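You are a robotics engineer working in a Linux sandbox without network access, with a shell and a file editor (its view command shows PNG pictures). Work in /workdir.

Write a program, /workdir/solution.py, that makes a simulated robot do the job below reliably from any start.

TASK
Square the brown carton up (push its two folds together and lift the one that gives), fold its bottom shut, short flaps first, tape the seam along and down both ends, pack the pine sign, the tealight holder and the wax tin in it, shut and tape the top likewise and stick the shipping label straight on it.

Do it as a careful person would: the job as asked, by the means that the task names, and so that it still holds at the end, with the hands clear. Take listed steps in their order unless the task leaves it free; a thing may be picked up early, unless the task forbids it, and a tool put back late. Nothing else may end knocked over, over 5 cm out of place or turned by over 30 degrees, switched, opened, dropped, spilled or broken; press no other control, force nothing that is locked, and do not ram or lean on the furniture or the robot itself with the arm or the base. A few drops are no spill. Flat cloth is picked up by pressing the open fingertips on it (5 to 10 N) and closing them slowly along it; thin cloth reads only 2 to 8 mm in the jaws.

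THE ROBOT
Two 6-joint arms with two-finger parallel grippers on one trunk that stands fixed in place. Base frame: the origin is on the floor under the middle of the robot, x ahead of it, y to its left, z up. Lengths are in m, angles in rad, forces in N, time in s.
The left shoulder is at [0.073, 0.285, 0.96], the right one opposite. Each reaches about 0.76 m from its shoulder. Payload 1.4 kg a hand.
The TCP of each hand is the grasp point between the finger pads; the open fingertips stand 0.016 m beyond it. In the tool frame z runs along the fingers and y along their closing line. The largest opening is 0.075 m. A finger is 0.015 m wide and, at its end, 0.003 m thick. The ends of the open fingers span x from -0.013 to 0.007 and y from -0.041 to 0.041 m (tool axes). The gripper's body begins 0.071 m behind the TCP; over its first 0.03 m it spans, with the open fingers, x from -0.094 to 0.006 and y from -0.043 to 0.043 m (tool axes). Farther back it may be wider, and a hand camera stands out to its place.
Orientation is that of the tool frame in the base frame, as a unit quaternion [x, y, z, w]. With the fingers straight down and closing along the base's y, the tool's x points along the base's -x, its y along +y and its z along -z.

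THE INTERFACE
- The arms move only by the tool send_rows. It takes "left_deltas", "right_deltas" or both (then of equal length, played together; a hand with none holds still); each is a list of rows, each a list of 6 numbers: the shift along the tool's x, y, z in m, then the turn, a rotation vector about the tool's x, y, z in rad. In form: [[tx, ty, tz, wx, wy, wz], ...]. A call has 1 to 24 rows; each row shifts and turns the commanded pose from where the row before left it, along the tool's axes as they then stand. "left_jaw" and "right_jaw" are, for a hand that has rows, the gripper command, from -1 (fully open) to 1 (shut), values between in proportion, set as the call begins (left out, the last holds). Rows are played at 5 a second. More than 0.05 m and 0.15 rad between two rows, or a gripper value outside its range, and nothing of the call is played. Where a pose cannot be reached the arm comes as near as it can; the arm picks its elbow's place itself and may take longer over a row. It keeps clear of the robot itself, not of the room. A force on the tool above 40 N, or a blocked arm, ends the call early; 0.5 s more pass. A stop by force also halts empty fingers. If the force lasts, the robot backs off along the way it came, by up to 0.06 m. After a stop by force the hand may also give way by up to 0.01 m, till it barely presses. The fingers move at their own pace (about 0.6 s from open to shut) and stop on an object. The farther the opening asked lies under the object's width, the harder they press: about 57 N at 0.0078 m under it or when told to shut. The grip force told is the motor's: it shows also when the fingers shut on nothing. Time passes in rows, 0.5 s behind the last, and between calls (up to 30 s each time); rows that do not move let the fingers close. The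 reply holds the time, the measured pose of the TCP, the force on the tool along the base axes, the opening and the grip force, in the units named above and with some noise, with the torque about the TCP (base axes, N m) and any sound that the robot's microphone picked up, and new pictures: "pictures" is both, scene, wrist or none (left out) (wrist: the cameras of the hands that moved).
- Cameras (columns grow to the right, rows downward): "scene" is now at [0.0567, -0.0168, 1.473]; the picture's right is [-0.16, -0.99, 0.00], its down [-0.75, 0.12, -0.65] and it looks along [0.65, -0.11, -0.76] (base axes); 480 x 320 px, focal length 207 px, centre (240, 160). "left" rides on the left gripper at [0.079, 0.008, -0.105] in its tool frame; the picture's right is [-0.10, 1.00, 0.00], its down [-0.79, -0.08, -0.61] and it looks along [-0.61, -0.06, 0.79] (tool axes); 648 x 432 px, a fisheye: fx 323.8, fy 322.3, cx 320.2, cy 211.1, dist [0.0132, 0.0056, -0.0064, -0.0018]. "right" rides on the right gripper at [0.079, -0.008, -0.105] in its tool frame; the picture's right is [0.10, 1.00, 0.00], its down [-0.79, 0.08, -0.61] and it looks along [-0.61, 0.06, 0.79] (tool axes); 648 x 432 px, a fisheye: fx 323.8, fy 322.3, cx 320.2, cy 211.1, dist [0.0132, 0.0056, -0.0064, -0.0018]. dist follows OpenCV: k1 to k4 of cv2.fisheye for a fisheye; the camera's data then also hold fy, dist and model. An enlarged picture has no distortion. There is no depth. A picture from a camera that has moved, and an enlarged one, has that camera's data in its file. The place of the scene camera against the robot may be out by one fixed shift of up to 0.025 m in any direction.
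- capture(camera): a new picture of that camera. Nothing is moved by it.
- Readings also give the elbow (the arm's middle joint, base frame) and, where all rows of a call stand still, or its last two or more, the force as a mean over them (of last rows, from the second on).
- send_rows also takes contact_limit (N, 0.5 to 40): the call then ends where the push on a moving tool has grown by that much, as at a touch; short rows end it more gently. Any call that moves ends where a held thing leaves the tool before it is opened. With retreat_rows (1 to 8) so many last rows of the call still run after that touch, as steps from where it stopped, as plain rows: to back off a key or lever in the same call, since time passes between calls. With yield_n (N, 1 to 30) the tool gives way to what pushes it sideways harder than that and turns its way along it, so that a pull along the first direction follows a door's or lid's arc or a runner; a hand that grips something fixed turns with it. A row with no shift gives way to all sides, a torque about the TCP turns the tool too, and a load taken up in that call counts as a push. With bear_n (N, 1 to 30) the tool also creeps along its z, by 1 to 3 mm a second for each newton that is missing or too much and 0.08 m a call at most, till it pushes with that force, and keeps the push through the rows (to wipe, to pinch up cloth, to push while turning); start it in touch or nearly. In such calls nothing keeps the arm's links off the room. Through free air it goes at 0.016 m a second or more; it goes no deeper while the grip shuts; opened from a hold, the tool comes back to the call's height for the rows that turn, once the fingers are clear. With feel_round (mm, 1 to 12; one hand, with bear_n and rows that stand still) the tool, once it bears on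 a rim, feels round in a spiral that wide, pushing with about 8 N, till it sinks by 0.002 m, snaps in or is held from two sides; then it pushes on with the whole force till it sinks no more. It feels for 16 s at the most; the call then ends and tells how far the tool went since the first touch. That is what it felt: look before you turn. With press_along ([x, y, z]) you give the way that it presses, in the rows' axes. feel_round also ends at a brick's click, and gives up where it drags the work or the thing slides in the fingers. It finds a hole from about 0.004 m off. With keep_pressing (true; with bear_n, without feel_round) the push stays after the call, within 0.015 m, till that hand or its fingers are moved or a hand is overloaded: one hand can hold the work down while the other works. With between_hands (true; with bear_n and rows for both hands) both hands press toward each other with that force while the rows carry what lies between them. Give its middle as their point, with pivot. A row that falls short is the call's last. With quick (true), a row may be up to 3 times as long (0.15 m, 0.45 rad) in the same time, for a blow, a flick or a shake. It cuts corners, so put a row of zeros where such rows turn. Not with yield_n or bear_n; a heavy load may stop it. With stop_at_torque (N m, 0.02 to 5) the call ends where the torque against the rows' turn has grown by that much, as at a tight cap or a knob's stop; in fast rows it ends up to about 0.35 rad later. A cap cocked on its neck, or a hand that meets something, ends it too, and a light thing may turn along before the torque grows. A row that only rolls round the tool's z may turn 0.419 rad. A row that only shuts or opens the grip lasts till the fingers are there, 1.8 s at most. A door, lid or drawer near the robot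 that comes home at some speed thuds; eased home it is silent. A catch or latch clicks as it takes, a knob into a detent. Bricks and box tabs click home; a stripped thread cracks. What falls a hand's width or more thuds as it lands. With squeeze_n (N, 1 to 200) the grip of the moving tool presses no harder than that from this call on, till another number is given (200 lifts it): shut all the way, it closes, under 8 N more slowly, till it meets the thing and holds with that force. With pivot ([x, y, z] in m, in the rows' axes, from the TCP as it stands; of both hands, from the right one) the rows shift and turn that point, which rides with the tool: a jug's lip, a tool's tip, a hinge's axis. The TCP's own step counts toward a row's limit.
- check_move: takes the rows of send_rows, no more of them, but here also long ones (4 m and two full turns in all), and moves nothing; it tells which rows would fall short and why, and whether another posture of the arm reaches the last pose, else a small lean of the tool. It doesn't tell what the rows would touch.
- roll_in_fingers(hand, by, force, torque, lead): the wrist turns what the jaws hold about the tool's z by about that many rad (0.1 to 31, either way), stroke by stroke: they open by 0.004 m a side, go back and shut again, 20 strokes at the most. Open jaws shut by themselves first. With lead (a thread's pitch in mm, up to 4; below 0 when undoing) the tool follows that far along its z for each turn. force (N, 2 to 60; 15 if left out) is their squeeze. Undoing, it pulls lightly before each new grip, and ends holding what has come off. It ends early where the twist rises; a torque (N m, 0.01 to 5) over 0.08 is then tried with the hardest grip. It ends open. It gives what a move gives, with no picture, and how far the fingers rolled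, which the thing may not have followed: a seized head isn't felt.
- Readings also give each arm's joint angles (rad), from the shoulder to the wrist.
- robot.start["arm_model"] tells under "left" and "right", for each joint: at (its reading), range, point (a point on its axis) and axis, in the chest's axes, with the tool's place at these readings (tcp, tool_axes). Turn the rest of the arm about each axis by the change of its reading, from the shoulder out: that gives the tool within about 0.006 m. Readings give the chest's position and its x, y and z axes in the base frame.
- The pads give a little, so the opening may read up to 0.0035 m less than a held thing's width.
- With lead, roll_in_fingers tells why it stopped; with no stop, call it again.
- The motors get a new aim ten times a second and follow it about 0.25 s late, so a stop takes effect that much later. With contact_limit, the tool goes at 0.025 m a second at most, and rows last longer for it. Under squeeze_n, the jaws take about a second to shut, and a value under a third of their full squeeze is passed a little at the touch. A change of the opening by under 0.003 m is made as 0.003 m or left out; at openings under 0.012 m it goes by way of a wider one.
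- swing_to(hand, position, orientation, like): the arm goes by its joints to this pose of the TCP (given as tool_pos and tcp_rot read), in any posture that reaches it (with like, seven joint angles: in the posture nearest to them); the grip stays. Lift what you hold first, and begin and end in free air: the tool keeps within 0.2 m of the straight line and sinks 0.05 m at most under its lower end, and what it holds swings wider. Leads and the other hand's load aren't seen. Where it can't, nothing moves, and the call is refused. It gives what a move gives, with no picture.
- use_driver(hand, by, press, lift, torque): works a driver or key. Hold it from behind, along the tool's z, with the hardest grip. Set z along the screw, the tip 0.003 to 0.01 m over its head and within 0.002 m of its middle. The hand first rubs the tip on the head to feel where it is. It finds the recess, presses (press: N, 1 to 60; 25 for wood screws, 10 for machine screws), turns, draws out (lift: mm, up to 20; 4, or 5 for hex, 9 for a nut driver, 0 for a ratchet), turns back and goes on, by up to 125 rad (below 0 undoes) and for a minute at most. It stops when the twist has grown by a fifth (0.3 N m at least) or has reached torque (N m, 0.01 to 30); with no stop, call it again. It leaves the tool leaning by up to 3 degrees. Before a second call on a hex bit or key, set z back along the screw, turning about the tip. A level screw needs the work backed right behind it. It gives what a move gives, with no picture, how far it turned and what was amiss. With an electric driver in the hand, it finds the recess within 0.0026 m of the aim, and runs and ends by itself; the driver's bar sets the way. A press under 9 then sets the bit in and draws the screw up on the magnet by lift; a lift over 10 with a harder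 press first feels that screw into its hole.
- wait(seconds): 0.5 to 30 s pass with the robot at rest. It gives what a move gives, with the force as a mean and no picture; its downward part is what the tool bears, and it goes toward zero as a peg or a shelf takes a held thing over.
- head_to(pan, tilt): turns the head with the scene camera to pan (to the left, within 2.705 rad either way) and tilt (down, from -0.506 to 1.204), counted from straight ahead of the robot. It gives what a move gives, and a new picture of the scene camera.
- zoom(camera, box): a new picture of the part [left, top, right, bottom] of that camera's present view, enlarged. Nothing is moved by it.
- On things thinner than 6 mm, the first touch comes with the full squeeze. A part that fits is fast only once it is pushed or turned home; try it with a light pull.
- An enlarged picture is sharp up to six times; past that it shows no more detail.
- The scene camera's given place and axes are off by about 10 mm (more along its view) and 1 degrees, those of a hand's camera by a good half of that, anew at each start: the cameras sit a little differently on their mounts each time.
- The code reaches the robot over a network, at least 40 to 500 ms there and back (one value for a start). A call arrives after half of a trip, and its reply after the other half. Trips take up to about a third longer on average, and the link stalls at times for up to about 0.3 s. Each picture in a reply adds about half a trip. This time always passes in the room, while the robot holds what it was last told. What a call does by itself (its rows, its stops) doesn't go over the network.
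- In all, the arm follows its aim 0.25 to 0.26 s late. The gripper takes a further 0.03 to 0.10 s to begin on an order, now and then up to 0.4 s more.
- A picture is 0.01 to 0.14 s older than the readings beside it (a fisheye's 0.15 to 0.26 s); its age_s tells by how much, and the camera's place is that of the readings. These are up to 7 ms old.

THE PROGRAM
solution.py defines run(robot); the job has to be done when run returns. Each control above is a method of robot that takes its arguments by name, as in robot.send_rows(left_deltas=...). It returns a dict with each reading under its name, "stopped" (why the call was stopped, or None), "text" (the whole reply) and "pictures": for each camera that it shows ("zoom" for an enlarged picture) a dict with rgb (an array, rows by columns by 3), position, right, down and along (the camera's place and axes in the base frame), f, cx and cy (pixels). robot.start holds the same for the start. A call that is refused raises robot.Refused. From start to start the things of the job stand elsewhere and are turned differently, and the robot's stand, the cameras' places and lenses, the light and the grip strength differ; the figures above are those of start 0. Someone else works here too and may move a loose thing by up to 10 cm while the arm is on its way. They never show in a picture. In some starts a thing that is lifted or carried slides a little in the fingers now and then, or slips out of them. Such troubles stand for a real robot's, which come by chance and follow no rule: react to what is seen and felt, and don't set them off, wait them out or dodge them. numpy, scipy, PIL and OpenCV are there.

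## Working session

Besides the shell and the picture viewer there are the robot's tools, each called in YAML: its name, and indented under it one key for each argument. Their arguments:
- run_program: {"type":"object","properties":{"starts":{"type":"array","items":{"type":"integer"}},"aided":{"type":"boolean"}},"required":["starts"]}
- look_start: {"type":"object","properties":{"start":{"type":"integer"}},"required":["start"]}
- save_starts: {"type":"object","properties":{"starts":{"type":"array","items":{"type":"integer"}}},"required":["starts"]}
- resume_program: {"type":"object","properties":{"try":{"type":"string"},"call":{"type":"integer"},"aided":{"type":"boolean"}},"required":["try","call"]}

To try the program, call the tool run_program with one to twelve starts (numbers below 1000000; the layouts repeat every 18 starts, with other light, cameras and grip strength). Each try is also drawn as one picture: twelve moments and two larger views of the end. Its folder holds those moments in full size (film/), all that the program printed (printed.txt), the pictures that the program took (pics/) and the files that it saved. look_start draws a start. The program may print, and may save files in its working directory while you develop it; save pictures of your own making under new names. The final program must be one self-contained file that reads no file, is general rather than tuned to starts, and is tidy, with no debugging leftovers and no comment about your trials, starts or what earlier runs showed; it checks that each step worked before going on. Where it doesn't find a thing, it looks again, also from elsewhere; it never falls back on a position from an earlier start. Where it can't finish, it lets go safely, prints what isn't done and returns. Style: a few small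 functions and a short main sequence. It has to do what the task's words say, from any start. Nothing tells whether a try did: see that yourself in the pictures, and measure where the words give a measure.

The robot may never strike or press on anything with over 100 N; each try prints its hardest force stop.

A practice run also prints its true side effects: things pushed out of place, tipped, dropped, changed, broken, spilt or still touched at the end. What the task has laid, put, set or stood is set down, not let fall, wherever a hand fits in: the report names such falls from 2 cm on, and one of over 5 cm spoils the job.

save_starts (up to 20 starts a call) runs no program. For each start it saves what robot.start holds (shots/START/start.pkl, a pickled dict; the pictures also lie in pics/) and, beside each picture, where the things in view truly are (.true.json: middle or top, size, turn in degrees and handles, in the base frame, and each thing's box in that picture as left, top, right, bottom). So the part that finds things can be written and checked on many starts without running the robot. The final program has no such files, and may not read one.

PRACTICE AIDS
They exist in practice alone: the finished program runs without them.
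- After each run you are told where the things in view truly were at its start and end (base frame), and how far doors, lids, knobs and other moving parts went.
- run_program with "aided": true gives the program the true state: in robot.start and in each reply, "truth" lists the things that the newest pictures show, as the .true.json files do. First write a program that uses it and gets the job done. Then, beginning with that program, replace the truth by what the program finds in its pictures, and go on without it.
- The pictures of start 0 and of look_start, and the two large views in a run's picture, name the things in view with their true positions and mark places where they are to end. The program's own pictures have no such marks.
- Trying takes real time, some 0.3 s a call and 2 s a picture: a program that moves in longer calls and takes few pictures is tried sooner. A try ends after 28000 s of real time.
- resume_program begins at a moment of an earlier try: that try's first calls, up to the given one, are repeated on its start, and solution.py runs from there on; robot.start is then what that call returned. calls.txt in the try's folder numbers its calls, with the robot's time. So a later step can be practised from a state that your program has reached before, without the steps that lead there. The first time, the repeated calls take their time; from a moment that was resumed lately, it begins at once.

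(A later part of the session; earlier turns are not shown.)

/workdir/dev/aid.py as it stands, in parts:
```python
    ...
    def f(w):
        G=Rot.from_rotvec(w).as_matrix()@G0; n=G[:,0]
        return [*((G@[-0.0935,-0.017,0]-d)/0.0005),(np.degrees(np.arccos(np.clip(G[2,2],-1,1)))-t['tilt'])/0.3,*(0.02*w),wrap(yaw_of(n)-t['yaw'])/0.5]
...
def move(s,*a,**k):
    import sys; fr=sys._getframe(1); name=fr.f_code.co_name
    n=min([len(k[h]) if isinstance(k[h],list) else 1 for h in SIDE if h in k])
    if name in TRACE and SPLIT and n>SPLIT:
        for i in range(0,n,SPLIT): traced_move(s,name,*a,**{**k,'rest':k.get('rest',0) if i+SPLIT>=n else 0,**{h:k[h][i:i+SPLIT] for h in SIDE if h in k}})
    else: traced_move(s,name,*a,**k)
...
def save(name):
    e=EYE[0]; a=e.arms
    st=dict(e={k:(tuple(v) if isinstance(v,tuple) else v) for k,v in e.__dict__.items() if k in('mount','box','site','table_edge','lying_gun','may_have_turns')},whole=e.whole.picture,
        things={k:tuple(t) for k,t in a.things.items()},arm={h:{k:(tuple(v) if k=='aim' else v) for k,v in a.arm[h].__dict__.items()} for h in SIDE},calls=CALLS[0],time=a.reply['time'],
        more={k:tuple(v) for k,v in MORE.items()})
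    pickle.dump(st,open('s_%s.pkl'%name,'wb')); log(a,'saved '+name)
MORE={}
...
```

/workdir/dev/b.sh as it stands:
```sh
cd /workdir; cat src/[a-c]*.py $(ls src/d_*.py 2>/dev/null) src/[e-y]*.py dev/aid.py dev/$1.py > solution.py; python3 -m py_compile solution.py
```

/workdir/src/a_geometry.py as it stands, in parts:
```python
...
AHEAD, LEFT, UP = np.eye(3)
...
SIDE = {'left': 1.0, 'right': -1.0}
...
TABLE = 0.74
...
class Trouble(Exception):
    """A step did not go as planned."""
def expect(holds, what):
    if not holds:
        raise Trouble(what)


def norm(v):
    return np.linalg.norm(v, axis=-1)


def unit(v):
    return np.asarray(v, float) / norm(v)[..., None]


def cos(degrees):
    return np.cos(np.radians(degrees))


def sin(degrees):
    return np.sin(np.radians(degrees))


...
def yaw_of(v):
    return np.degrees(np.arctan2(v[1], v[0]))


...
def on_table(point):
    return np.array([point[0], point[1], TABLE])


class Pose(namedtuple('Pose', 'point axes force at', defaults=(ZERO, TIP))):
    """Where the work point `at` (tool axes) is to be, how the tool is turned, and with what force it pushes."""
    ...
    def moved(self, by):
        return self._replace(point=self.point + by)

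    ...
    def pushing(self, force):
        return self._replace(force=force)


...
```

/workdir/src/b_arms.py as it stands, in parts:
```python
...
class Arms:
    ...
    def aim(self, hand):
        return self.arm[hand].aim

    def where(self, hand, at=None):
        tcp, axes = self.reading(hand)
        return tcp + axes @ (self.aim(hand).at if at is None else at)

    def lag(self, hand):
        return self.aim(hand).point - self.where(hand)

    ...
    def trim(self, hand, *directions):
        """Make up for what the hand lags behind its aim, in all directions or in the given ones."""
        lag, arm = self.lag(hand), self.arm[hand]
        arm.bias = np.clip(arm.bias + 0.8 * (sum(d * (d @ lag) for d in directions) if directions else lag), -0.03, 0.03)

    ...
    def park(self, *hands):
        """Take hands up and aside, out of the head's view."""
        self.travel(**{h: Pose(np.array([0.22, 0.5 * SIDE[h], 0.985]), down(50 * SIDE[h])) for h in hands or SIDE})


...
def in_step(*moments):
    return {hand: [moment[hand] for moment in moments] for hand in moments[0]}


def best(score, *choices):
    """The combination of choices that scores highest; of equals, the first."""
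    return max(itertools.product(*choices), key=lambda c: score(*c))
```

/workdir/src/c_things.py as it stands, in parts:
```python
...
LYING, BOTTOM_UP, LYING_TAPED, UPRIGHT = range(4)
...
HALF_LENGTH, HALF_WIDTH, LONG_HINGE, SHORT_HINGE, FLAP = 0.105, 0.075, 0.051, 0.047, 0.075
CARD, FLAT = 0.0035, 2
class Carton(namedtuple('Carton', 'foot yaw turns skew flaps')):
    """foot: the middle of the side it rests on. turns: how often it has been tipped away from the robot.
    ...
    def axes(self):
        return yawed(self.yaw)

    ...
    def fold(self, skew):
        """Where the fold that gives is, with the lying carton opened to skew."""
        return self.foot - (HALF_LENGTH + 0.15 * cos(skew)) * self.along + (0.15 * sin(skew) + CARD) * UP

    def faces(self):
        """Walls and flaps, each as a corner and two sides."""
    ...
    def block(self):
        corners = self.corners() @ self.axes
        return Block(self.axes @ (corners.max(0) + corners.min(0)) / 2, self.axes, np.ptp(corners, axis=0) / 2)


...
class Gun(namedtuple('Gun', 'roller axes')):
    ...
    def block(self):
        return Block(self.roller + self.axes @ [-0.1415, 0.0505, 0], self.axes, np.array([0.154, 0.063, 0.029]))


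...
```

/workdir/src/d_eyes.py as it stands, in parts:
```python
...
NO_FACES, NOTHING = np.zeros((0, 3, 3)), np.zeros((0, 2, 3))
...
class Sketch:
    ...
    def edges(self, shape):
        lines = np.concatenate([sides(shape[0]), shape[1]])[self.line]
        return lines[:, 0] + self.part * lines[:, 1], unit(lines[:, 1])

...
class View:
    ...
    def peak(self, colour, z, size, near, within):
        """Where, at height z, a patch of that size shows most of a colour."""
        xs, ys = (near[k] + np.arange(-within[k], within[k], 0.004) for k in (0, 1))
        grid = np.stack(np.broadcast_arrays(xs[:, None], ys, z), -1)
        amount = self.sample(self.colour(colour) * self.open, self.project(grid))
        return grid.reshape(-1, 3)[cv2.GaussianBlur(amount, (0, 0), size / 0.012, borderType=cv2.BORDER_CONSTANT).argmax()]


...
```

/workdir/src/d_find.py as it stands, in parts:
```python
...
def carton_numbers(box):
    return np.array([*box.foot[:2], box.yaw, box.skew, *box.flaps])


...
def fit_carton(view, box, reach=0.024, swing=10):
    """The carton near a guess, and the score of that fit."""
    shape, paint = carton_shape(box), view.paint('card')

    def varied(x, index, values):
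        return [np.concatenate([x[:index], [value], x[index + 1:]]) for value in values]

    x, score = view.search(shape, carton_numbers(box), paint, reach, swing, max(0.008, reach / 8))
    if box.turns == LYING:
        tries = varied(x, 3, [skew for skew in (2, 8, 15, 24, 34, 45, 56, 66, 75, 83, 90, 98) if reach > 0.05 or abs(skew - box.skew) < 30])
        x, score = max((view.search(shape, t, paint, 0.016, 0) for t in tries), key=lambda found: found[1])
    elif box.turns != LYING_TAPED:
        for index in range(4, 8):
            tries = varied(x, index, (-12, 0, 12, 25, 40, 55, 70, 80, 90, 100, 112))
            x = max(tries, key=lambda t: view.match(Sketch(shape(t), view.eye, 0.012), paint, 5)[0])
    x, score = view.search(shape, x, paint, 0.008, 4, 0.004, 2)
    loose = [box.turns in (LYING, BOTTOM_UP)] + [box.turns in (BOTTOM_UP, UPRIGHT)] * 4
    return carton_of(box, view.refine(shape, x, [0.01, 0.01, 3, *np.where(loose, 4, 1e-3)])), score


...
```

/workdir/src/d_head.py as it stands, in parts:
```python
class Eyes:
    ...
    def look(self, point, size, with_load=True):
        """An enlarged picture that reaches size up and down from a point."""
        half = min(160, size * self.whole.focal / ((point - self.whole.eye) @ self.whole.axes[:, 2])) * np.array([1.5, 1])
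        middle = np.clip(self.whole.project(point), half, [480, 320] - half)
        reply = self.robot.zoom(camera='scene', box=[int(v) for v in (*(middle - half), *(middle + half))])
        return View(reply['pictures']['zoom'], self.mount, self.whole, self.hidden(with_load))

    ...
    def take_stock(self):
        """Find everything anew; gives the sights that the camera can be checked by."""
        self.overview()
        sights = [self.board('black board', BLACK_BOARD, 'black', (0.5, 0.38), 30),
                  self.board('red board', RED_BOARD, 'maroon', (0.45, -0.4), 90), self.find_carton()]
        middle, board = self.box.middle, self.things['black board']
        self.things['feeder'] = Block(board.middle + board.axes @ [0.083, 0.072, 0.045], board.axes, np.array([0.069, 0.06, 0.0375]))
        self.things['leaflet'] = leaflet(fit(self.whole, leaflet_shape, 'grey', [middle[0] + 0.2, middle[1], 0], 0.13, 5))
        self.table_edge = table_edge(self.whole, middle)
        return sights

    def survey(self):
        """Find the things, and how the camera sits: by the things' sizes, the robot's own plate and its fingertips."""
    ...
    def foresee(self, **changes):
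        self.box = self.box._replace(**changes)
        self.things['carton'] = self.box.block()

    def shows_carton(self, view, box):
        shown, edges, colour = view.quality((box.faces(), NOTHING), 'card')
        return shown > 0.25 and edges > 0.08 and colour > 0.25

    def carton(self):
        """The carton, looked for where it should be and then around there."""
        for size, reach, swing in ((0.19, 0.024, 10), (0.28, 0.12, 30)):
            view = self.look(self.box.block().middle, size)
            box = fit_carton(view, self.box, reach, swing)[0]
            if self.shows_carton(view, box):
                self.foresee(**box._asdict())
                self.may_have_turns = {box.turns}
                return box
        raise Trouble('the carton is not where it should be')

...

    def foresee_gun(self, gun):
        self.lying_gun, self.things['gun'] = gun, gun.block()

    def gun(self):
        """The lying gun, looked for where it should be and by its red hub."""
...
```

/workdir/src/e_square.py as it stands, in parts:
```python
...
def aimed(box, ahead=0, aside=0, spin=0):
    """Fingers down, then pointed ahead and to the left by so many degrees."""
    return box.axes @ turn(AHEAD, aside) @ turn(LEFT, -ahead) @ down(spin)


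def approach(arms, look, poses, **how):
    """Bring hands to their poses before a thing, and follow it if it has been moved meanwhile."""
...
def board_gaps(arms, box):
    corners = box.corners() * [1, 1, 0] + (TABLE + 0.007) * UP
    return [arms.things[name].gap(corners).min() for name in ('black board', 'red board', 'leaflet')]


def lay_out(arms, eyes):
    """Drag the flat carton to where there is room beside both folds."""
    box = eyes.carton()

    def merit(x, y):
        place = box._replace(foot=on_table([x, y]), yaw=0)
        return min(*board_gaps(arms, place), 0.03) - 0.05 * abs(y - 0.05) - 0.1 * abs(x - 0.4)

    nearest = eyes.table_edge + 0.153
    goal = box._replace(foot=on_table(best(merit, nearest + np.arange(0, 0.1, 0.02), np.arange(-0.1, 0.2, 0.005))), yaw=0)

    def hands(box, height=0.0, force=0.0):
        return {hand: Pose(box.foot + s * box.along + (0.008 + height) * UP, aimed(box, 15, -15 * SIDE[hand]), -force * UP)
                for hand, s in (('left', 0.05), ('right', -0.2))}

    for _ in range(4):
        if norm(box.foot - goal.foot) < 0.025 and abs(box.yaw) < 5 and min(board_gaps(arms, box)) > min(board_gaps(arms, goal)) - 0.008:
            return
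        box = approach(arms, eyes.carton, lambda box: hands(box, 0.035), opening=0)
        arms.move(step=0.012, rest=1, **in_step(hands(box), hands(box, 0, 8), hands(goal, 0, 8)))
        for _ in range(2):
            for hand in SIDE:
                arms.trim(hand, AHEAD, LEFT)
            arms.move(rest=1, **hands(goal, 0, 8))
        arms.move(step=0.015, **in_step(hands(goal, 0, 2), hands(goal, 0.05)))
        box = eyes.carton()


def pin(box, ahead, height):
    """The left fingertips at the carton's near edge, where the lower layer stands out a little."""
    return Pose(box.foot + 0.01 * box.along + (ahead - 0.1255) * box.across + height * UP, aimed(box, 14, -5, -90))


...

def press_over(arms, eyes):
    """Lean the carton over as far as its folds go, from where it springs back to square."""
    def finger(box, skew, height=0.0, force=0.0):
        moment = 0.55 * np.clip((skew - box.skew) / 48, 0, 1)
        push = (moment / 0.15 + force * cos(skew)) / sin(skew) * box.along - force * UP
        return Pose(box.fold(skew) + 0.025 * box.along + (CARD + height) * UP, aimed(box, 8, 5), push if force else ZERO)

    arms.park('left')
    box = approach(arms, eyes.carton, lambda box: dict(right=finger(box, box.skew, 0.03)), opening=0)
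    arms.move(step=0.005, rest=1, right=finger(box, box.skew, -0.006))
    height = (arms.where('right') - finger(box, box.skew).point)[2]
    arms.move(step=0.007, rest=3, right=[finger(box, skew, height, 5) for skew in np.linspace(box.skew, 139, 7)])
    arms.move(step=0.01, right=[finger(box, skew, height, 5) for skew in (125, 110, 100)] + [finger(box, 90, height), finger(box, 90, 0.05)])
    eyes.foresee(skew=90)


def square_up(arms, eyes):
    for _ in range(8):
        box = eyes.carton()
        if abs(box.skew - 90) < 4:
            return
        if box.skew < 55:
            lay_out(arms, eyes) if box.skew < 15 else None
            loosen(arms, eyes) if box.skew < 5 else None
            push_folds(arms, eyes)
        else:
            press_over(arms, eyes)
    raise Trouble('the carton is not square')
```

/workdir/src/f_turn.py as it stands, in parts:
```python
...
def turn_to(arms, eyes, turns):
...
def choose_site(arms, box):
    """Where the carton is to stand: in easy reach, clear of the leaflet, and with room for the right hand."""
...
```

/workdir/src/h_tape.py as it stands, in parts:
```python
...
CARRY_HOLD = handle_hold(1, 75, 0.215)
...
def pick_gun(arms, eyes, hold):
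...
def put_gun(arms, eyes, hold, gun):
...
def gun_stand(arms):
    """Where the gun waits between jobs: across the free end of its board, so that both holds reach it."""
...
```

```bash
cd /workdir && python3 - <<'EOF'
s=open('src/e_square.py').read()
i=s.index("def lay_out"); j=s.index("def press_over")
s=s[:i]+'''def pin(box, style, inward, height):
    """The left fingertips at the carton's near (side 1) or far edge, where the lower layer stands out a little."""
    side, lean, aside = style
    return Pose(box.foot + 0.015 * box.along + side * (inward - 0.1255) * box.across + height * UP, aimed(box, side * lean, aside, -90))


def pin_style(arms, eyes, box):
    """The best way to pin the carton where it lies, and the room that it leaves."""
    def room(*style):
        poses = [pin(box, style, inward, 0.01) for inward in (-0.03, 0.01)]
        on_top = pin(box, style, -0.013, 0).point[0] - eyes.table_edge
        return min(0.01, on_top, arms.room(['carton'], left=poses)) - 0.0002 * (14 - style[1])

    style = best(room, (1, -1), (14, 8), (-5, -20))
    return style, room(*style)


def flat_place(arms, eyes, box):
    def at(x, y):
        return box._replace(foot=on_table([x, y]), yaw=0)

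    def merit(x):
        return pin_style(arms, eyes, at(x, 0.02))[1] + min(board_gaps(arms, at(x, 0.02))[2], 0.03) - 0.02 * abs(x - 0.39)

    x, = best(merit, max(0.315, eyes.table_edge + 0.1) + np.arange(0, 0.13, 0.01))
    return at(x, *best(lambda y: min(*board_gaps(arms, at(x, y))[:2], 0.03) - 0.05 * abs(y - 0.03), np.arange(-0.1, 0.2, 0.005)))


def lay_out(arms, eyes):
    """Drag the flat carton to where there is room beside both folds and at one of its open edges."""
    def hands(box, height=0.0, force=0.0):
        return {hand: Pose(box.foot + s * box.along + (0.008 + height) * UP, aimed(box, 15, -15 * SIDE[hand]), -force * UP)
                for hand, s in (('left', 0.05), ('right', -0.2))}

    box = eyes.box
    goal = flat_place(arms, eyes, box)
    for _ in range(4):
        if (norm(box.foot - goal.foot) < 0.03 and abs(box.yaw) < 5 and min(board_gaps(arms, box)) > min(board_gaps(arms, goal)) - 0.01
                and pin_style(arms, eyes, box)[1] > 0.001):
            return
        box = approach(arms, eyes.carton, lambda box: hands(box, 0.035), opening=0)
        arms.move(step=0.012, rest=1, **in_step(hands(box), hands(box, 0, 8), hands(goal, 0, 8)))
        for _ in range(2):
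            for hand in SIDE:
                arms.trim(hand, AHEAD, LEFT)
            arms.move(rest=1, **hands(goal, 0, 8))
        arms.move(step=0.015, **in_step(hands(goal, 0, 2), hands(goal, 0.05)))
        box = eyes.carton(foot=goal.foot, yaw=0)


def pin_lower_layer(arms, eyes, box, style):
    floor, height = arms.where('left')[2] - TABLE, 0.0062
    for _ in range(4):
        arms.move(step=0.01, left=[pin(box, style, inward, floor + 0.012) for inward in (-0.012, -0.03)])
        for inward in (-0.02, -0.009, 0.008):
            arms.move(step=0.004, left=pin(box, style, inward, floor + height))
            arms.trim('left', UP)
        arms.move(step=0.003, rest=2, left=[pin(box, style, 0.009, floor - 0.002), pin(box, style, 0.009, floor + CARD).pushing(-16 * UP)])
        rests_at, box = arms.where('left')[2] - TABLE - floor, eyes.carton()
        if 0.001 < rests_at < 0.0055:
            return box
        height += 0.0015 if rests_at < 0.003 else -0.0015
        arms.move(step=0.01, left=pin(box, style, 0, floor + 0.02))
    raise Trouble('the lower layer is not pinned')


def loosen(arms, eyes):
    """Start the stiff folds: hold the lower layer down, and push the fold that gives up toward that finger."""
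    def finger(box, skew, out=0.0, height=0.0):
        under = 0.006 * (sin(skew) * box.along + cos(skew) * UP)
        return Pose(box.fold(skew) - 0.035 * style[0] * box.across - under - out * box.along + height * UP, aimed(box, 4, 30))

    def push(skew, force):
        pose = finger(box, skew, 0, floor)
        way = unit(held.point - pose.point)
        return dict(left=held.pushing(-16 * UP - 0.5 * force * way * [1, 1, 0]), right=pose.pushing(force * way))

    style = pin_style(arms, eyes, eyes.box)[0]
    box = approach(arms, eyes.carton, lambda box: dict(left=pin(box, style, -0.013, 0.03), right=finger(box, 0, 0.016, 0.035)), opening=0)
    arms.move(step=0.005, rest=1, left=pin(box, style, -0.013, -0.008), right=finger(box, 0, 0.016, -0.005))
    floor = arms.where('right')[2] - TABLE
    box = pin_lower_layer(arms, eyes, box, style)
    held = arms.aim('left')._replace(point=arms.where('left'))
    arms.move(step=0.004, right=finger(box, 0, -0.004, floor))
    arms.move(step=0.006, rest=12, **in_step(push(2, 5), push(12, 9), push(22, 10), push(32, 10)))
    opened = eyes.carton(skew=20).skew
    arms.move(step=0.01, **in_step(push(22, 5), push(10, 2)))
    arms.move(step=0.015, left=[held, held.moved([-0.01 * style[0], 0, 0.06])], right=[finger(box, 0, 0.014, z) for z in (0.025, 0.05)])
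    eyes.foresee(skew=FLAT)
    expect(opened > 9, 'the folds did not start')


def push_folds(arms, eyes):
    """Push the two folds together and lift the one that gives, till the carton leans the other way."""
    def hands(box, skew, force=0.0, lean=0.0, out=0.0, height=0.0):
        foot = box.foot - 0.012 * box.across
        fixed, gives = foot + HALF_LENGTH * box.along, box._replace(foot=foot).fold(skew)
        way = unit(gives - fixed)
        left = fixed + (0.003 + out) * box.along + (floor['left'] + 0.001 + height) * UP
        right = gives - (0.009 + out) * box.along + (floor['right'] + height - 0.15 * sin(bite) - CARD) * UP
        return dict(left=Pose(left, aimed(box, ahead, -lean), force * way * [1, 1, 0.3]),
                    right=Pose(right, aimed(box, ahead, np.interp(skew, [10, 70], [10, 0])), -force * way))

    def push(*stages, rest=1):
        arms.move(step=0.008, rest=rest, **in_step(*(hands(box, *stage) for stage in stages)))

    box, floor = eyes.box, dict.fromkeys(SIDE, 0.0)
    bite, ahead = min(box.skew, 8), np.interp(box.foot[0], [0.35, 0.47], [5, 20])
    box = approach(arms, eyes.carton, lambda box: hands(box, box.skew, 0, 0, 0.014, 0.035), opening=0)
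    arms.move(step=0.005, rest=1, **hands(box, bite, 0, 0, 0.014, -0.008))
    floor = {hand: arms.where(hand)[2] - TABLE for hand in SIDE}
    push((box.skew, 0, 0, 0.014, 0.002), (box.skew, 0, 0, -0.004, 0.001), (box.skew, 7))
    push(*[stage for stage in ((10, 9), (30, 8)) if stage[0] > box.skew], (max(45, box.skew), 7))
    box = eyes.carton(skew=45)
    expect(box.skew > 28, 'the carton does not open')
    push((60, 6, 3))
    box = box._replace(foot=box.foot + min(0, -0.09 - box.foot[1]) * box.along)
    push((62, 4, 8))
    box = eyes.carton(foot=box.foot + arms.lag('right') * [0, -1, 0], skew=62)
    floor['left'] = arms.where('left')[2] - TABLE
    push((65, 5, 10), (78, 4, 25), (90, 4, 35), (100, 4, 42), (110, 4, 50), (122, 4, 55), rest=3)
    arms.move(step=0.012, **in_step(*(hands(box, skew, 0, 45) for skew in (105, 90, 75, 60)), hands(box, 60, 0, 45, 0.03, 0.05)))
    eyes.foresee(skew=75)


'''+s[j:]
i=s.index("def square_up")
s=s[:i]+'''def square_up(arms, eyes):
    for _ in range(6):
        skew = eyes.carton().skew
        if abs(skew - 90) < 4:
            return
        if skew < 15:
            lay_out(arms, eyes)
            loosen(arms, eyes)
        (push_folds if skew < 65 else press_over)(arms, eyes)
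    raise Trouble('the carton is not square')


'''
open('src/e_square.py','w').write(s)

s=open('src/d_find.py').read()
s=s.replace("""        tries = varied(x, 3, [skew for skew in (2, 8, 15, 24, 34, 45, 56, 66, 75, 83, 90, 98) if reach > 0.05 or abs(skew - box.skew) < 30])
""","""        tries = varied(x, 3, [skew for skew in (FLAT, 13, 22, 32, 43, 54, 65, 75, 83, 90, 98, 108) if abs(skew - box.skew) < 25])
""")
s=s.replace("paint, reach, swing, max(0.008, reach / 8))\n    if box","paint, reach, swing, 0.008 if reach < 0.05 else 0.012)\n    if box")
s=s.replace("loose = [box.turns in (LYING, BOTTOM_UP)]","loose = [box.turns in (LYING, BOTTOM_UP) and x[3] > FLAT]")
open('src/d_find.py','w').write(s)
s=open('src/d_head.py').read()
i=s.index("    def carton(self)"); j=s.index("    def foresee_gun")
s=s[:i]+'''    def carton(self, **changes):
        """The carton, looked for where it should be after the given changes, and then around there."""
        self.foresee(**changes)
        view = self.look(self.box.block().middle, 0.19)
        box = fit_carton(view, self.box)[0]
        if self.shows_carton(view, box):
            self.foresee(**box._asdict())
        else:
            self.find_carton(self.box.middle)
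        self.may_have_turns = {self.box.turns}
        return self.box

    def find_carton(self, middle):
        """Look for the carton in a wide picture, in each of the ways that it may lie."""
        view, found = self.look(middle, 0.27), []
        for turns in self.may_have_turns:
            for skew in (FLAT, 43, 83) if turns == LYING else (90,):
                guess = Carton(on_table(middle), 0, turns, skew, self.box.flaps if self.box and self.box.turns == turns else (0,) * 4)
                found.append(fit_carton(view, guess._replace(foot=2 * guess.foot - on_table(guess.middle)), 0.11, 40))
        box = max(found, key=lambda f: f[1])[0]
        expect(self.shows_carton(view, box), 'the carton is not found')
        self.box = box
        self.foresee()
        return view, lambda x: (box._replace(foot=on_table(x), yaw=x[2]).faces(), NOTHING), carton_numbers(box)[:3]

'''+s[j:]
s=s.replace("""(0.45, -0.4), 90), self.find_carton()]""","""(0.45, -0.4), 90),
                  self.find_carton(self.whole.peak('card', TABLE + 0.03, 0.25, (0.42, 0), (0.25, 0.4)))]""")
open('src/d_head.py','w').write(s)
EOF
cat > dev/m1.py <<'EOF'
TRACE={'push'}; SHOW='zoom'; FORCES=True
def main(arms,eyes):
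    arms.park(); eyes.survey(); eyes.site=choose_site(arms,eyes.box); MORE['home']=eyes.gun(); MORE['stand']=stand=gun_stand(arms)
    print('site',eyes.site[:2],'stand',stand.roller[:2],round(yaw_of(stand.axes[:,0])),'edge %.3f'%eyes.table_edge,'flat',flat_place(arms,eyes,eyes.box).foot[:2])
    pick_gun(arms,eyes,CARRY_HOLD); put_gun(arms,eyes,CARRY_HOLD,stand); arms.park('left'); eyes.gun(); save('a')
    square_up(arms,eyes); save('b')
    turn_to(arms,eyes,BOTTOM_UP); save('c')
EOF
sh dev/b.sh m1 && python3 dev/v2.py
```

```text
_start0 po -0.016 dm [ 1. -8. 10. -1.  7. -2.] box [ -5.3 -10. ] -0.7 6.8 black [ 1.  -8.2] red [  0.4 -15.5] edge -0.132 t 2.0 0.2
start11 po 0.001 dm [ 1. 11. -1.  6.  2.  3.] box [-2.4 16.4] 0.1 2.0 black [-0.8 16.6] red [-2.8 18. ] edge -0.152 t 1.8 0.2
start14 po 0.013 dm [ 2.  5.  0. -4.  2.  0.] box [-0.1  2.8] 0.1 2.0 black [ 0.9 -0.2] red [ 7.1 -1.7] edge -0.136 t 1.9 0.2
start17 po 0.002 dm [-10. -16.   2.  -1. -16.   7.] box [  0.2 -14.4] 0.1 7.2 black [  6.4 -12.7] red [ 12.8 -19.4] edge -0.139 t 1.8 0.2
_start3 po -0.010 dm [-2. -1. -1.  0. -4. -1.] box [ 1.  -1.6] 0.3 2.0 black [ 4.2 -1.6] red [ 0.1 -2.5] edge -0.148 t 1.8 0.2
_start4 po -0.005 dm [ 2. -4.  4.  1.  3. -2.] box [-0.1 -5.3] -0.1 2.0 black [ 1.7 -4.4] red [-0.8 -6. ] edge -0.204 t 2.0 0.2
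```

```bash
cd /workdir && ls src dev && wc -l src/*.py && cat src/a_geometry.py src/b_arms.py
```

```text
dev:
aid.py
b.sh
col.py
e1.py
e10.py
e11.py
e12.py
e13.py
e14.py
e15.py
e16.py
e17.py
e18.py
e19.py
e2.py
e20.py
e21.py
e22.py
e23.py
e24.py
e25.py
e26.py
e27.py
e28.py
e29.py
e3.py
e30.py
e31.py
e4.py
e5.py
e6.py
e7.py
e8.py
e9.py
fitj.py
kin.py
last.sh
lay.py
lib0.py
lib1.py
lib2.py
lib3.py
m1.py
m2.py
mk.sh
mont.py
mounts.pkl
o.py
ortho.py
p.sh
s1.py
s2.py
s3.py
t1.py
t2.py
t3.py
tp.py
v1.py
v2.py
v3.py
vis.py
vt.py

src:
a_geometry.py
b_arms.py
c_things.py
d_eyes.py
d_find.py
d_head.py
e_square.py
f_turn.py
g_flaps.py
h_tape.py
   98 src/a_geometry.py
  267 src/b_arms.py
  104 src/c_things.py
  209 src/d_eyes.py
  156 src/d_find.py
  127 src/d_head.py
  178 src/e_square.py
   94 src/f_turn.py
   82 src/g_flaps.py
  118 src/h_tape.py
 1433 total
"""Square up a flat carton, close and tape its bottom, pack it, close and tape its top, and label it."""
import itertools
from collections import namedtuple

import cv2
import numpy as np
from scipy.optimize import least_squares
from scipy.spatial.transform import Rotation as Rot

# ---------------------------------------------------------------- geometry

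AHEAD, LEFT, UP = np.eye(3)
ZERO = np.zeros(3)
SIDE = {'left': 1.0, 'right': -1.0}
OTHER = {'left': 'right', 'right': 'left'}
TABLE = 0.74
BOARD = TABLE + 0.015
TIP = np.array([-0.003, 0.0, 0.016])


class Trouble(Exception):
    """A step did not go as planned."""


def expect(holds, what):
    if not holds:
        raise Trouble(what)


def norm(v):
    return np.linalg.norm(v, axis=-1)


def unit(v):
    return np.asarray(v, float) / norm(v)[..., None]


def cos(degrees):
    return np.cos(np.radians(degrees))


def sin(degrees):
    return np.sin(np.radians(degrees))


def wrap(degrees, period=360):
    return (degrees + period / 2) % period - period / 2


def turn(axis, degrees):
    return Rot.from_rotvec(unit(axis) * np.radians(degrees)).as_matrix()


def yawed(degrees):
    c, s = cos(degrees), sin(degrees)
    return np.array([[c, -s, 0], [s, c, 0], [0, 0, 1]])


def yaw_of(v):
    return np.degrees(np.arctan2(v[1], v[0]))


def frame(z, x):
    """Axes with the given z, and with x as near to the given x as can be."""
    z = unit(z)
    x = unit(x - z * (x @ z))
    return np.column_stack([x, np.cross(z, x), z])


def on_table(point):
    return np.array([point[0], point[1], TABLE])


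class Pose(namedtuple('Pose', 'point axes force at', defaults=(ZERO, TIP))):
    """Where the work point `at` (tool axes) is to be, how the tool is turned, and with what force it pushes."""

    @property
    def tcp(self):
        return self.point - self.axes @ self.at

    def moved(self, by):
        return self._replace(point=self.point + by)

    def back(self, by):
        return self.moved(-by * self.axes[:, 2])

    def pushing(self, force):
        return self._replace(force=force)


class Block(namedtuple('Block', 'middle axes half')):
    """A thing's bounding box."""

    def gap(self, points):
        out = np.abs((points - self.middle) @ self.axes) - self.half
        return norm(np.maximum(out, 0)) + np.minimum(out.max(-1), 0)


# ---------------------------------------------------------------- the arms

LOW = np.array([-2.5, -1.536, 0.3, -1.536, -1.536, -2.059])
HIGH = np.array([2.5, 2.059, 3.054, 1.536, 1.536, 2.059])
DRAG = np.array([0.005, 0.016, 0.019, 0.02, 0.018, 0.013])
STIFFNESS = np.array([80.0, 80, 80, 10, 10, 10])
PLATE = Block(np.array([-0.04, 0, 0.875]), np.eye(3), np.array([0.2, 0.42, 0.022]))
PALM = [(x, y, -0.085, 0.016) for x in (-0.08, -0.044, -0.008) for y in (-0.035, 0, 0.035)]
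PALM += [(0.085, 0, -0.112, 0.022), (0.04, 0, -0.12, 0.01), (-0.044, 0, -0.11, 0.03), (-0.044, 0, -0.166, 0.03)]
FINGER = np.array([(-0.044, 0.034, -0.068, 0.014), (-0.032, 0.021, -0.046, 0.014), (-0.018, 0.008, -0.022, 0.011)])
BODY_BALLS = 11 + len(PALM) + 2 * len(FINGER)


def shoulder(hand):
    return np.array([0.06, 0.3 * SIDE[hand], 0.96])


def chain(hand, q):
    """The tool's place and axes, and points along the arm, for joint angles q."""
    yaw, lift, elbow, pitch, side, roll = np.moveaxis(q, -1, 0)[..., None]
    out = np.cos(yaw) * AHEAD + np.sin(yaw) * LEFT

    def ray(angle):
        return np.cos(angle) * out + np.sin(angle) * UP

    fore = np.pi / 2 - lift - elbow
    points = [shoulder(hand) + 0.02 * out]
    for length, angle in ((0.264, fore + elbow), (0.06, fore + np.pi / 2), (0.245, fore), (0.074, fore - pitch)):
        points.append(points[-1] + length * ray(angle))
    z = np.cos(side) * ray(fore - pitch) + np.sin(side) * np.cross(UP, out)
    under = ray(fore - pitch - np.pi / 2)
    x = np.cos(roll) * under + np.sin(roll) * np.cross(z, under)
    return points[-1] + 0.044 * x + 0.1662 * z, np.stack([x, np.cross(z, x), z], -1), points


def solve(hand, tcp, axes):
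    """Joint angles for a pose, and by how much the tightest joint keeps within its range."""
    x, z = axes[..., 0], axes[..., 2]
    w = tcp - 0.1662 * z - 0.044 * x - shoulder(hand)
    out = unit(w * [1, 1, 0])
    side = np.arcsin(np.clip((z * np.cross(UP, out)).sum(-1), -1, 1))
    dip = np.arctan2(-z[..., 2], (z * out).sum(-1))
    r, h = norm(w[..., :2]) - 0.02 - 0.074 * np.cos(dip), w[..., 2] + 0.074 * np.sin(dip)
    a, b, d = 0.264, np.hypot(0.245, 0.06), np.hypot(r, h)
    upper = np.arctan2(h, r) + np.arccos(np.clip((a * a + d * d - b * b) / (2 * a * d), -1, 1))
    fore = np.arctan2(h - a * np.sin(upper), r - a * np.cos(upper)) - np.arctan2(0.06, 0.245)
    under = -np.sin(dip)[..., None] * out - np.cos(dip)[..., None] * UP
    roll = np.arctan2((x * np.cross(z, under)).sum(-1), (x * under).sum(-1))
    q = np.stack([np.arctan2(w[..., 1], w[..., 0]), np.pi / 2 - upper, upper - fore, dip + fore, side, roll], -1)
    return q, np.minimum(np.minimum(q - LOW, HIGH - q).min(-1), 10 * (a + b - d))


def joints(hand, poses):
    return solve(hand, np.array([p.tcp for p in poses]), np.array([p.axes for p in poses]))


def jacobian(hand, q, at):
    tcp, axes, _ = chain(hand, q + 1e-4 * np.eye(7, 6))
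    points = tcp + axes @ at
    return (points[:6] - points[6]) / 1e-4


def balls(hand, q, opening=0.0, held=()):
    """Balls (x, y, z, radius) that fill the arm, the hand and what it holds, all but the fingertips."""
    tcp, axes, (root, elbow, bend, wrist, knuckle) = chain(hand, q)
    fingers = [(FINGER + [0, opening / 2, 0, 0]) * [1, k, 1, 1] for k in (-1, 1)]
    tool = np.vstack([PALM, *fingers, np.reshape(held, (-1, 4))])
    links = [(root, elbow, k, 0.042) for k in (0.4, 0.7, 1)] + [(bend, wrist, k / 6, 0.037) for k in range(7)]
    links += [(wrist, knuckle, 0.6, 0.042)]
    middles = np.concatenate([np.stack([a + k * (b - a) for a, b, k, _ in links], -2),
                              tcp[..., None, :] + tool[:, :3] @ np.swapaxes(axes, -1, -2)], -2)
    radii = np.broadcast_to([link[3] for link in links] + list(tool[:, 3]), middles.shape[:-1])
    return np.concatenate([middles, radii[..., None]], -1)


def apart(a, b):
    a, b = a[..., :, None, :], b[..., None, :, :]
    return (norm(a[..., :3] - b[..., :3]) - a[..., 3] - b[..., 3]).min((-1, -2))


class Arm:
    """One soft arm. It is led ahead of its joints' friction and bent by the force that is wanted."""

    def __init__(self, name, tcp, axes):
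        self.name = name
        self.opening, self.held, self.weight, self.weight_at = 0.075, (), 0.0, ZERO
        self.restart(tcp, axes)

    def restart(self, tcp, axes, sure=False):
        self.command, self.aim, self.sure = (tcp, axes), Pose(tcp + axes @ TIP, axes), sure
        self.lead, self.bias = np.zeros(6), ZERO

    def take(self, held=(), weight=0.0, weight_at=ZERO):
        self.held, self.weight, self.weight_at = held, weight, weight_at

    def balls(self, q):
        return balls(self.name, q, self.opening, self.held)

    def row(self, aim):
        """Step the command toward aim, and give that step as a row."""
        before, q = joints(self.name, [self.aim, aim])[0]
        self.aim, self.lead = aim, np.clip(self.lead + 8 * (q - before), -DRAG, DRAG)
        torque = jacobian(self.name, q, aim.at) @ aim.force + self.weight * jacobian(self.name, q, self.weight_at) @ UP
        q = solve(self.name, aim.tcp + self.bias, aim.axes)[0] + self.lead + torque / STIFFNESS
        tcp, axes, _ = chain(self.name, np.clip(q, LOW + 0.02, HIGH - 0.02))
        p, R = self.command
        shift, spin = R.T @ (tcp - p), Rot.from_matrix(R.T @ axes).as_rotvec()
        k = 1 / max(1, norm(shift) / 0.049, norm(spin) / 0.148)
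        self.command = p + k * R @ shift, R @ Rot.from_rotvec(k * spin).as_matrix()
        return [float(k * v) for v in (*shift, *spin)]


def between(a, b, k):
    start = a.tcp + a.axes @ b.at
    spin = Rot.from_matrix(a.axes.T @ b.axes).as_rotvec()
    return Pose(start + k * (b.point - start), a.axes @ Rot.from_rotvec(k * spin).as_matrix(),
                a.force + k * (b.force - a.force), b.at)


def row_count(a, b, step):
    shift = norm(a.tcp + a.axes @ b.at - b.point) / step
    spin = Rot.from_matrix(a.axes.T @ b.axes).magnitude() / min(0.13, 0.06 + 3 * step)
    return int(np.ceil(max(1, shift, spin, norm(b.force - a.force) / 2.5) - 1e-6))


class Arms:
    """Both arms, the newest readings, and the things that the arms have to keep clear of."""

    def __init__(self, robot):
        self.robot, self.reply, self.things = robot, robot.start, {}
        self.arm = {hand: Arm(hand, *self.reading(hand)) for hand in SIDE}
        self.chance = np.random.default_rng(0)

    def reading(self, hand):
        return np.array(self.reply[hand + '_tool_pos']), Rot.from_quat(self.reply[hand + '_tcp_rot']).as_matrix()

    def aim(self, hand):
        return self.arm[hand].aim

    def where(self, hand, at=None):
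        tcp, axes = self.reading(hand)
        return tcp + axes @ (self.aim(hand).at if at is None else at)

    def lag(self, hand):
        return self.aim(hand).point - self.where(hand)

    def gap(self, hand):
        return self.reply[hand + '_finger_gap']

    def body(self, hand):
        return self.arm[hand].balls(solve(hand, *self.reading(hand))[0])

    def move(self, step=0.03, rest=0, opening=None, **ways):
        """Lead each named hand through its pose or list of poses; two hands keep in step."""
        ways = {h: [self.aim(h)] + ([w] if isinstance(w, Pose) else list(w)) for h, w in ways.items()}
        rows = {hand: [] for hand in ways}
        for i in range(1, min(map(len, ways.values()))):
            count = max(row_count(w[i - 1], w[i], step) for w in ways.values())
            for hand, w in ways.items():
                rows[hand] += [self.arm[hand].row(between(w[i - 1], w[i], (k + 1) / count)) for k in range(count)]
        jaws = {} if opening is None else opening if isinstance(opening, dict) else dict.fromkeys(ways, opening)
        for hand, width in jaws.items():
            self.arm[hand].opening = width
        rows = {hand + '_deltas': r + [[0.0] * 6] * rest for hand, r in rows.items()}
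        jaws = {hand + '_jaw': 1 - width / 0.0375 for hand, width in jaws.items()}
        for i in range(0, max(map(len, rows.values())), 24):
            self.reply = self.robot.send_rows(**{key: r[i:i + 24] for key, r in rows.items()}, **jaws)
            if self.reply['stopped'] or 'out of reach' in self.reply['text']:
                for hand in ways:
                    self.arm[hand].restart(*self.reading(hand))
                raise Trouble('the arm was stopped: ' + (self.reply['stopped'] or 'out of reach'))

    def grip(self, **openings):
        self.move(rest=4, opening=openings, **{hand: self.aim(hand) for hand in openings})

    def trim(self, hand, *directions):
        """Make up for what the hand lags behind its aim, in all directions or in the given ones."""
        lag, arm = self.lag(hand), self.arm[hand]
        arm.bias = np.clip(arm.bias + 0.8 * (sum(d * (d @ lag) for d in directions) if directions else lag), -0.03, 0.03)

    def clearance(self, body, ignore=()):
        middles, radii = body[..., :3], body[..., 3]
        gaps = [thing.gap(middles) for name, thing in self.things.items() if name not in ignore]
        gaps = np.min([middles[..., 2] - TABLE, PLATE.gap(middles), *gaps], 0) - radii
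        return np.minimum(gaps.min(-1), apart(body[..., :2, :], body[..., 11:, :]))

    def room(self, ignore=(), opening=0.0, **ways):
        """How much room (m) the arms have in the tightest of these poses; a joint near its end counts as tight."""
        rooms, bodies = [], []
        for hand, poses in ways.items():
            q, margin = joints(hand, poses)
            width = opening.get(hand, 0.0) if isinstance(opening, dict) else opening
            bodies.append(balls(hand, q, width, self.arm[hand].held))
            rooms += [margin.min() / 6, self.clearance(bodies[-1], ignore).min()]
        return min(rooms + [apart(*bodies).min() + 0.01] if len(bodies) == 2 else rooms)

    def route(self, hand, goal, other, ignore):
        """Joint angles along a smooth way to goal that keeps clear of the things and of the other arm's way."""
        arm, t = self.arm[hand], np.linspace(0, 1, len(other))[:, None]
        a, b = np.clip(joints(hand, [arm.aim, goal])[0], LOW, HIGH)

        def way(bends):
            return np.clip(a + t * (b - a) + 3 * t * (1 - t) * ((1 - t) * bends[:, :1] + t * bends[:, 1:]), LOW, HIGH)

        def shortfall(bends):
            body = arm.balls(way(bends))
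            gaps = np.minimum(self.clearance(body, ignore), apart(body[..., 5::2, :], other[..., 5::2, :]) - 0.015)
            need = np.minimum(gaps[0, 0] + 0.15 * t.T, gaps[0, -1] + 0.15 * (1 - t.T))
            return np.maximum(np.minimum(need, 0.03) - gaps, 0).max(1)

        best = np.zeros((1, 2, 6))
        for spread in (0.35, 0.35, 0.25, 0.15, 0.1):
            if shortfall(best)[0] < 0.002:
                break
            tries = np.concatenate([best, best + spread * self.chance.normal(size=(100, 2, 6))])
            best = tries[None, np.argmin(100 * shortfall(tries) + 0.2 * norm(tries).sum(1))]
        return way(best)[0]

    def travel(self, opening=None, ignore=(), **goals):
        """Bring hands through free air to their goals, and settle them there."""
        for hand in goals:
            if not self.arm[hand].sure:
                self.resume(hand)
        bodies, ways = {hand: np.repeat(self.body(hand)[None], 17, 0) for hand in SIDE}, {}
        for hand, goal in goals.items():
            ways[hand] = self.route(hand, goal, bodies[OTHER[hand]], ignore)
            bodies[hand] = self.arm[hand].balls(ways[hand])
            self.arm[hand].bias = ZERO
        stride = max(np.abs(np.diff(q, axis=0)).max() for q in ways.values())
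        every = max(k for k in (1, 2, 4) if k == 1 or k * stride < 0.12)
        for hand, q in ways.items():
            tcp, axes, _ = chain(hand, q[every:-1:every])
            ways[hand] = [Pose(p, R, ZERO, ZERO) for p, R in zip(tcp, axes)] + [goals[hand]]
        self.move(step=0.045, rest=1, opening=opening, **ways)
        for hand in goals:
            self.trim(hand)

    def resume(self, hand):
        """Tell the arm its pose anew, as the command is not known after a stop."""
        tcp, axes, _ = chain(hand, np.clip(solve(hand, *self.reading(hand))[0], LOW + 0.02, HIGH - 0.02))
        self.reply = self.robot.swing_to(hand=hand, position=tcp.tolist(), orientation=Rot.from_matrix(axes).as_quat().tolist())
        self.arm[hand].restart(tcp, axes, sure=True)

    def withdraw(self, *hands, by=0.04):
        """Ease off, and draw the fingers back and up out of the work."""
        aims = {hand: self.aim(hand).pushing(ZERO) for hand in hands}
        self.move(step=0.015, **{hand: [aim, aim.back(by).moved(0.4 * by * UP)] for hand, aim in aims.items()})

    def park(self, *hands):
        """Take hands up and aside, out of the head's view."""
        self.travel(**{h: Pose(np.array([0.22, 0.5 * SIDE[h], 0.985]), down(50 * SIDE[h])) for h in hands or SIDE})


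def down(yaw=0.0):
    """Fingers straight down, the hand's camera on the side that is nearest at yaw 0."""
    return yawed(yaw) @ np.diag([-1.0, 1, -1])


def in_step(*moments):
    return {hand: [moment[hand] for moment in moments] for hand in moments[0]}


def best(score, *choices):
    """The combination of choices that scores highest; of equals, the first."""
    return max(itertools.product(*choices), key=lambda c: score(*c))
```

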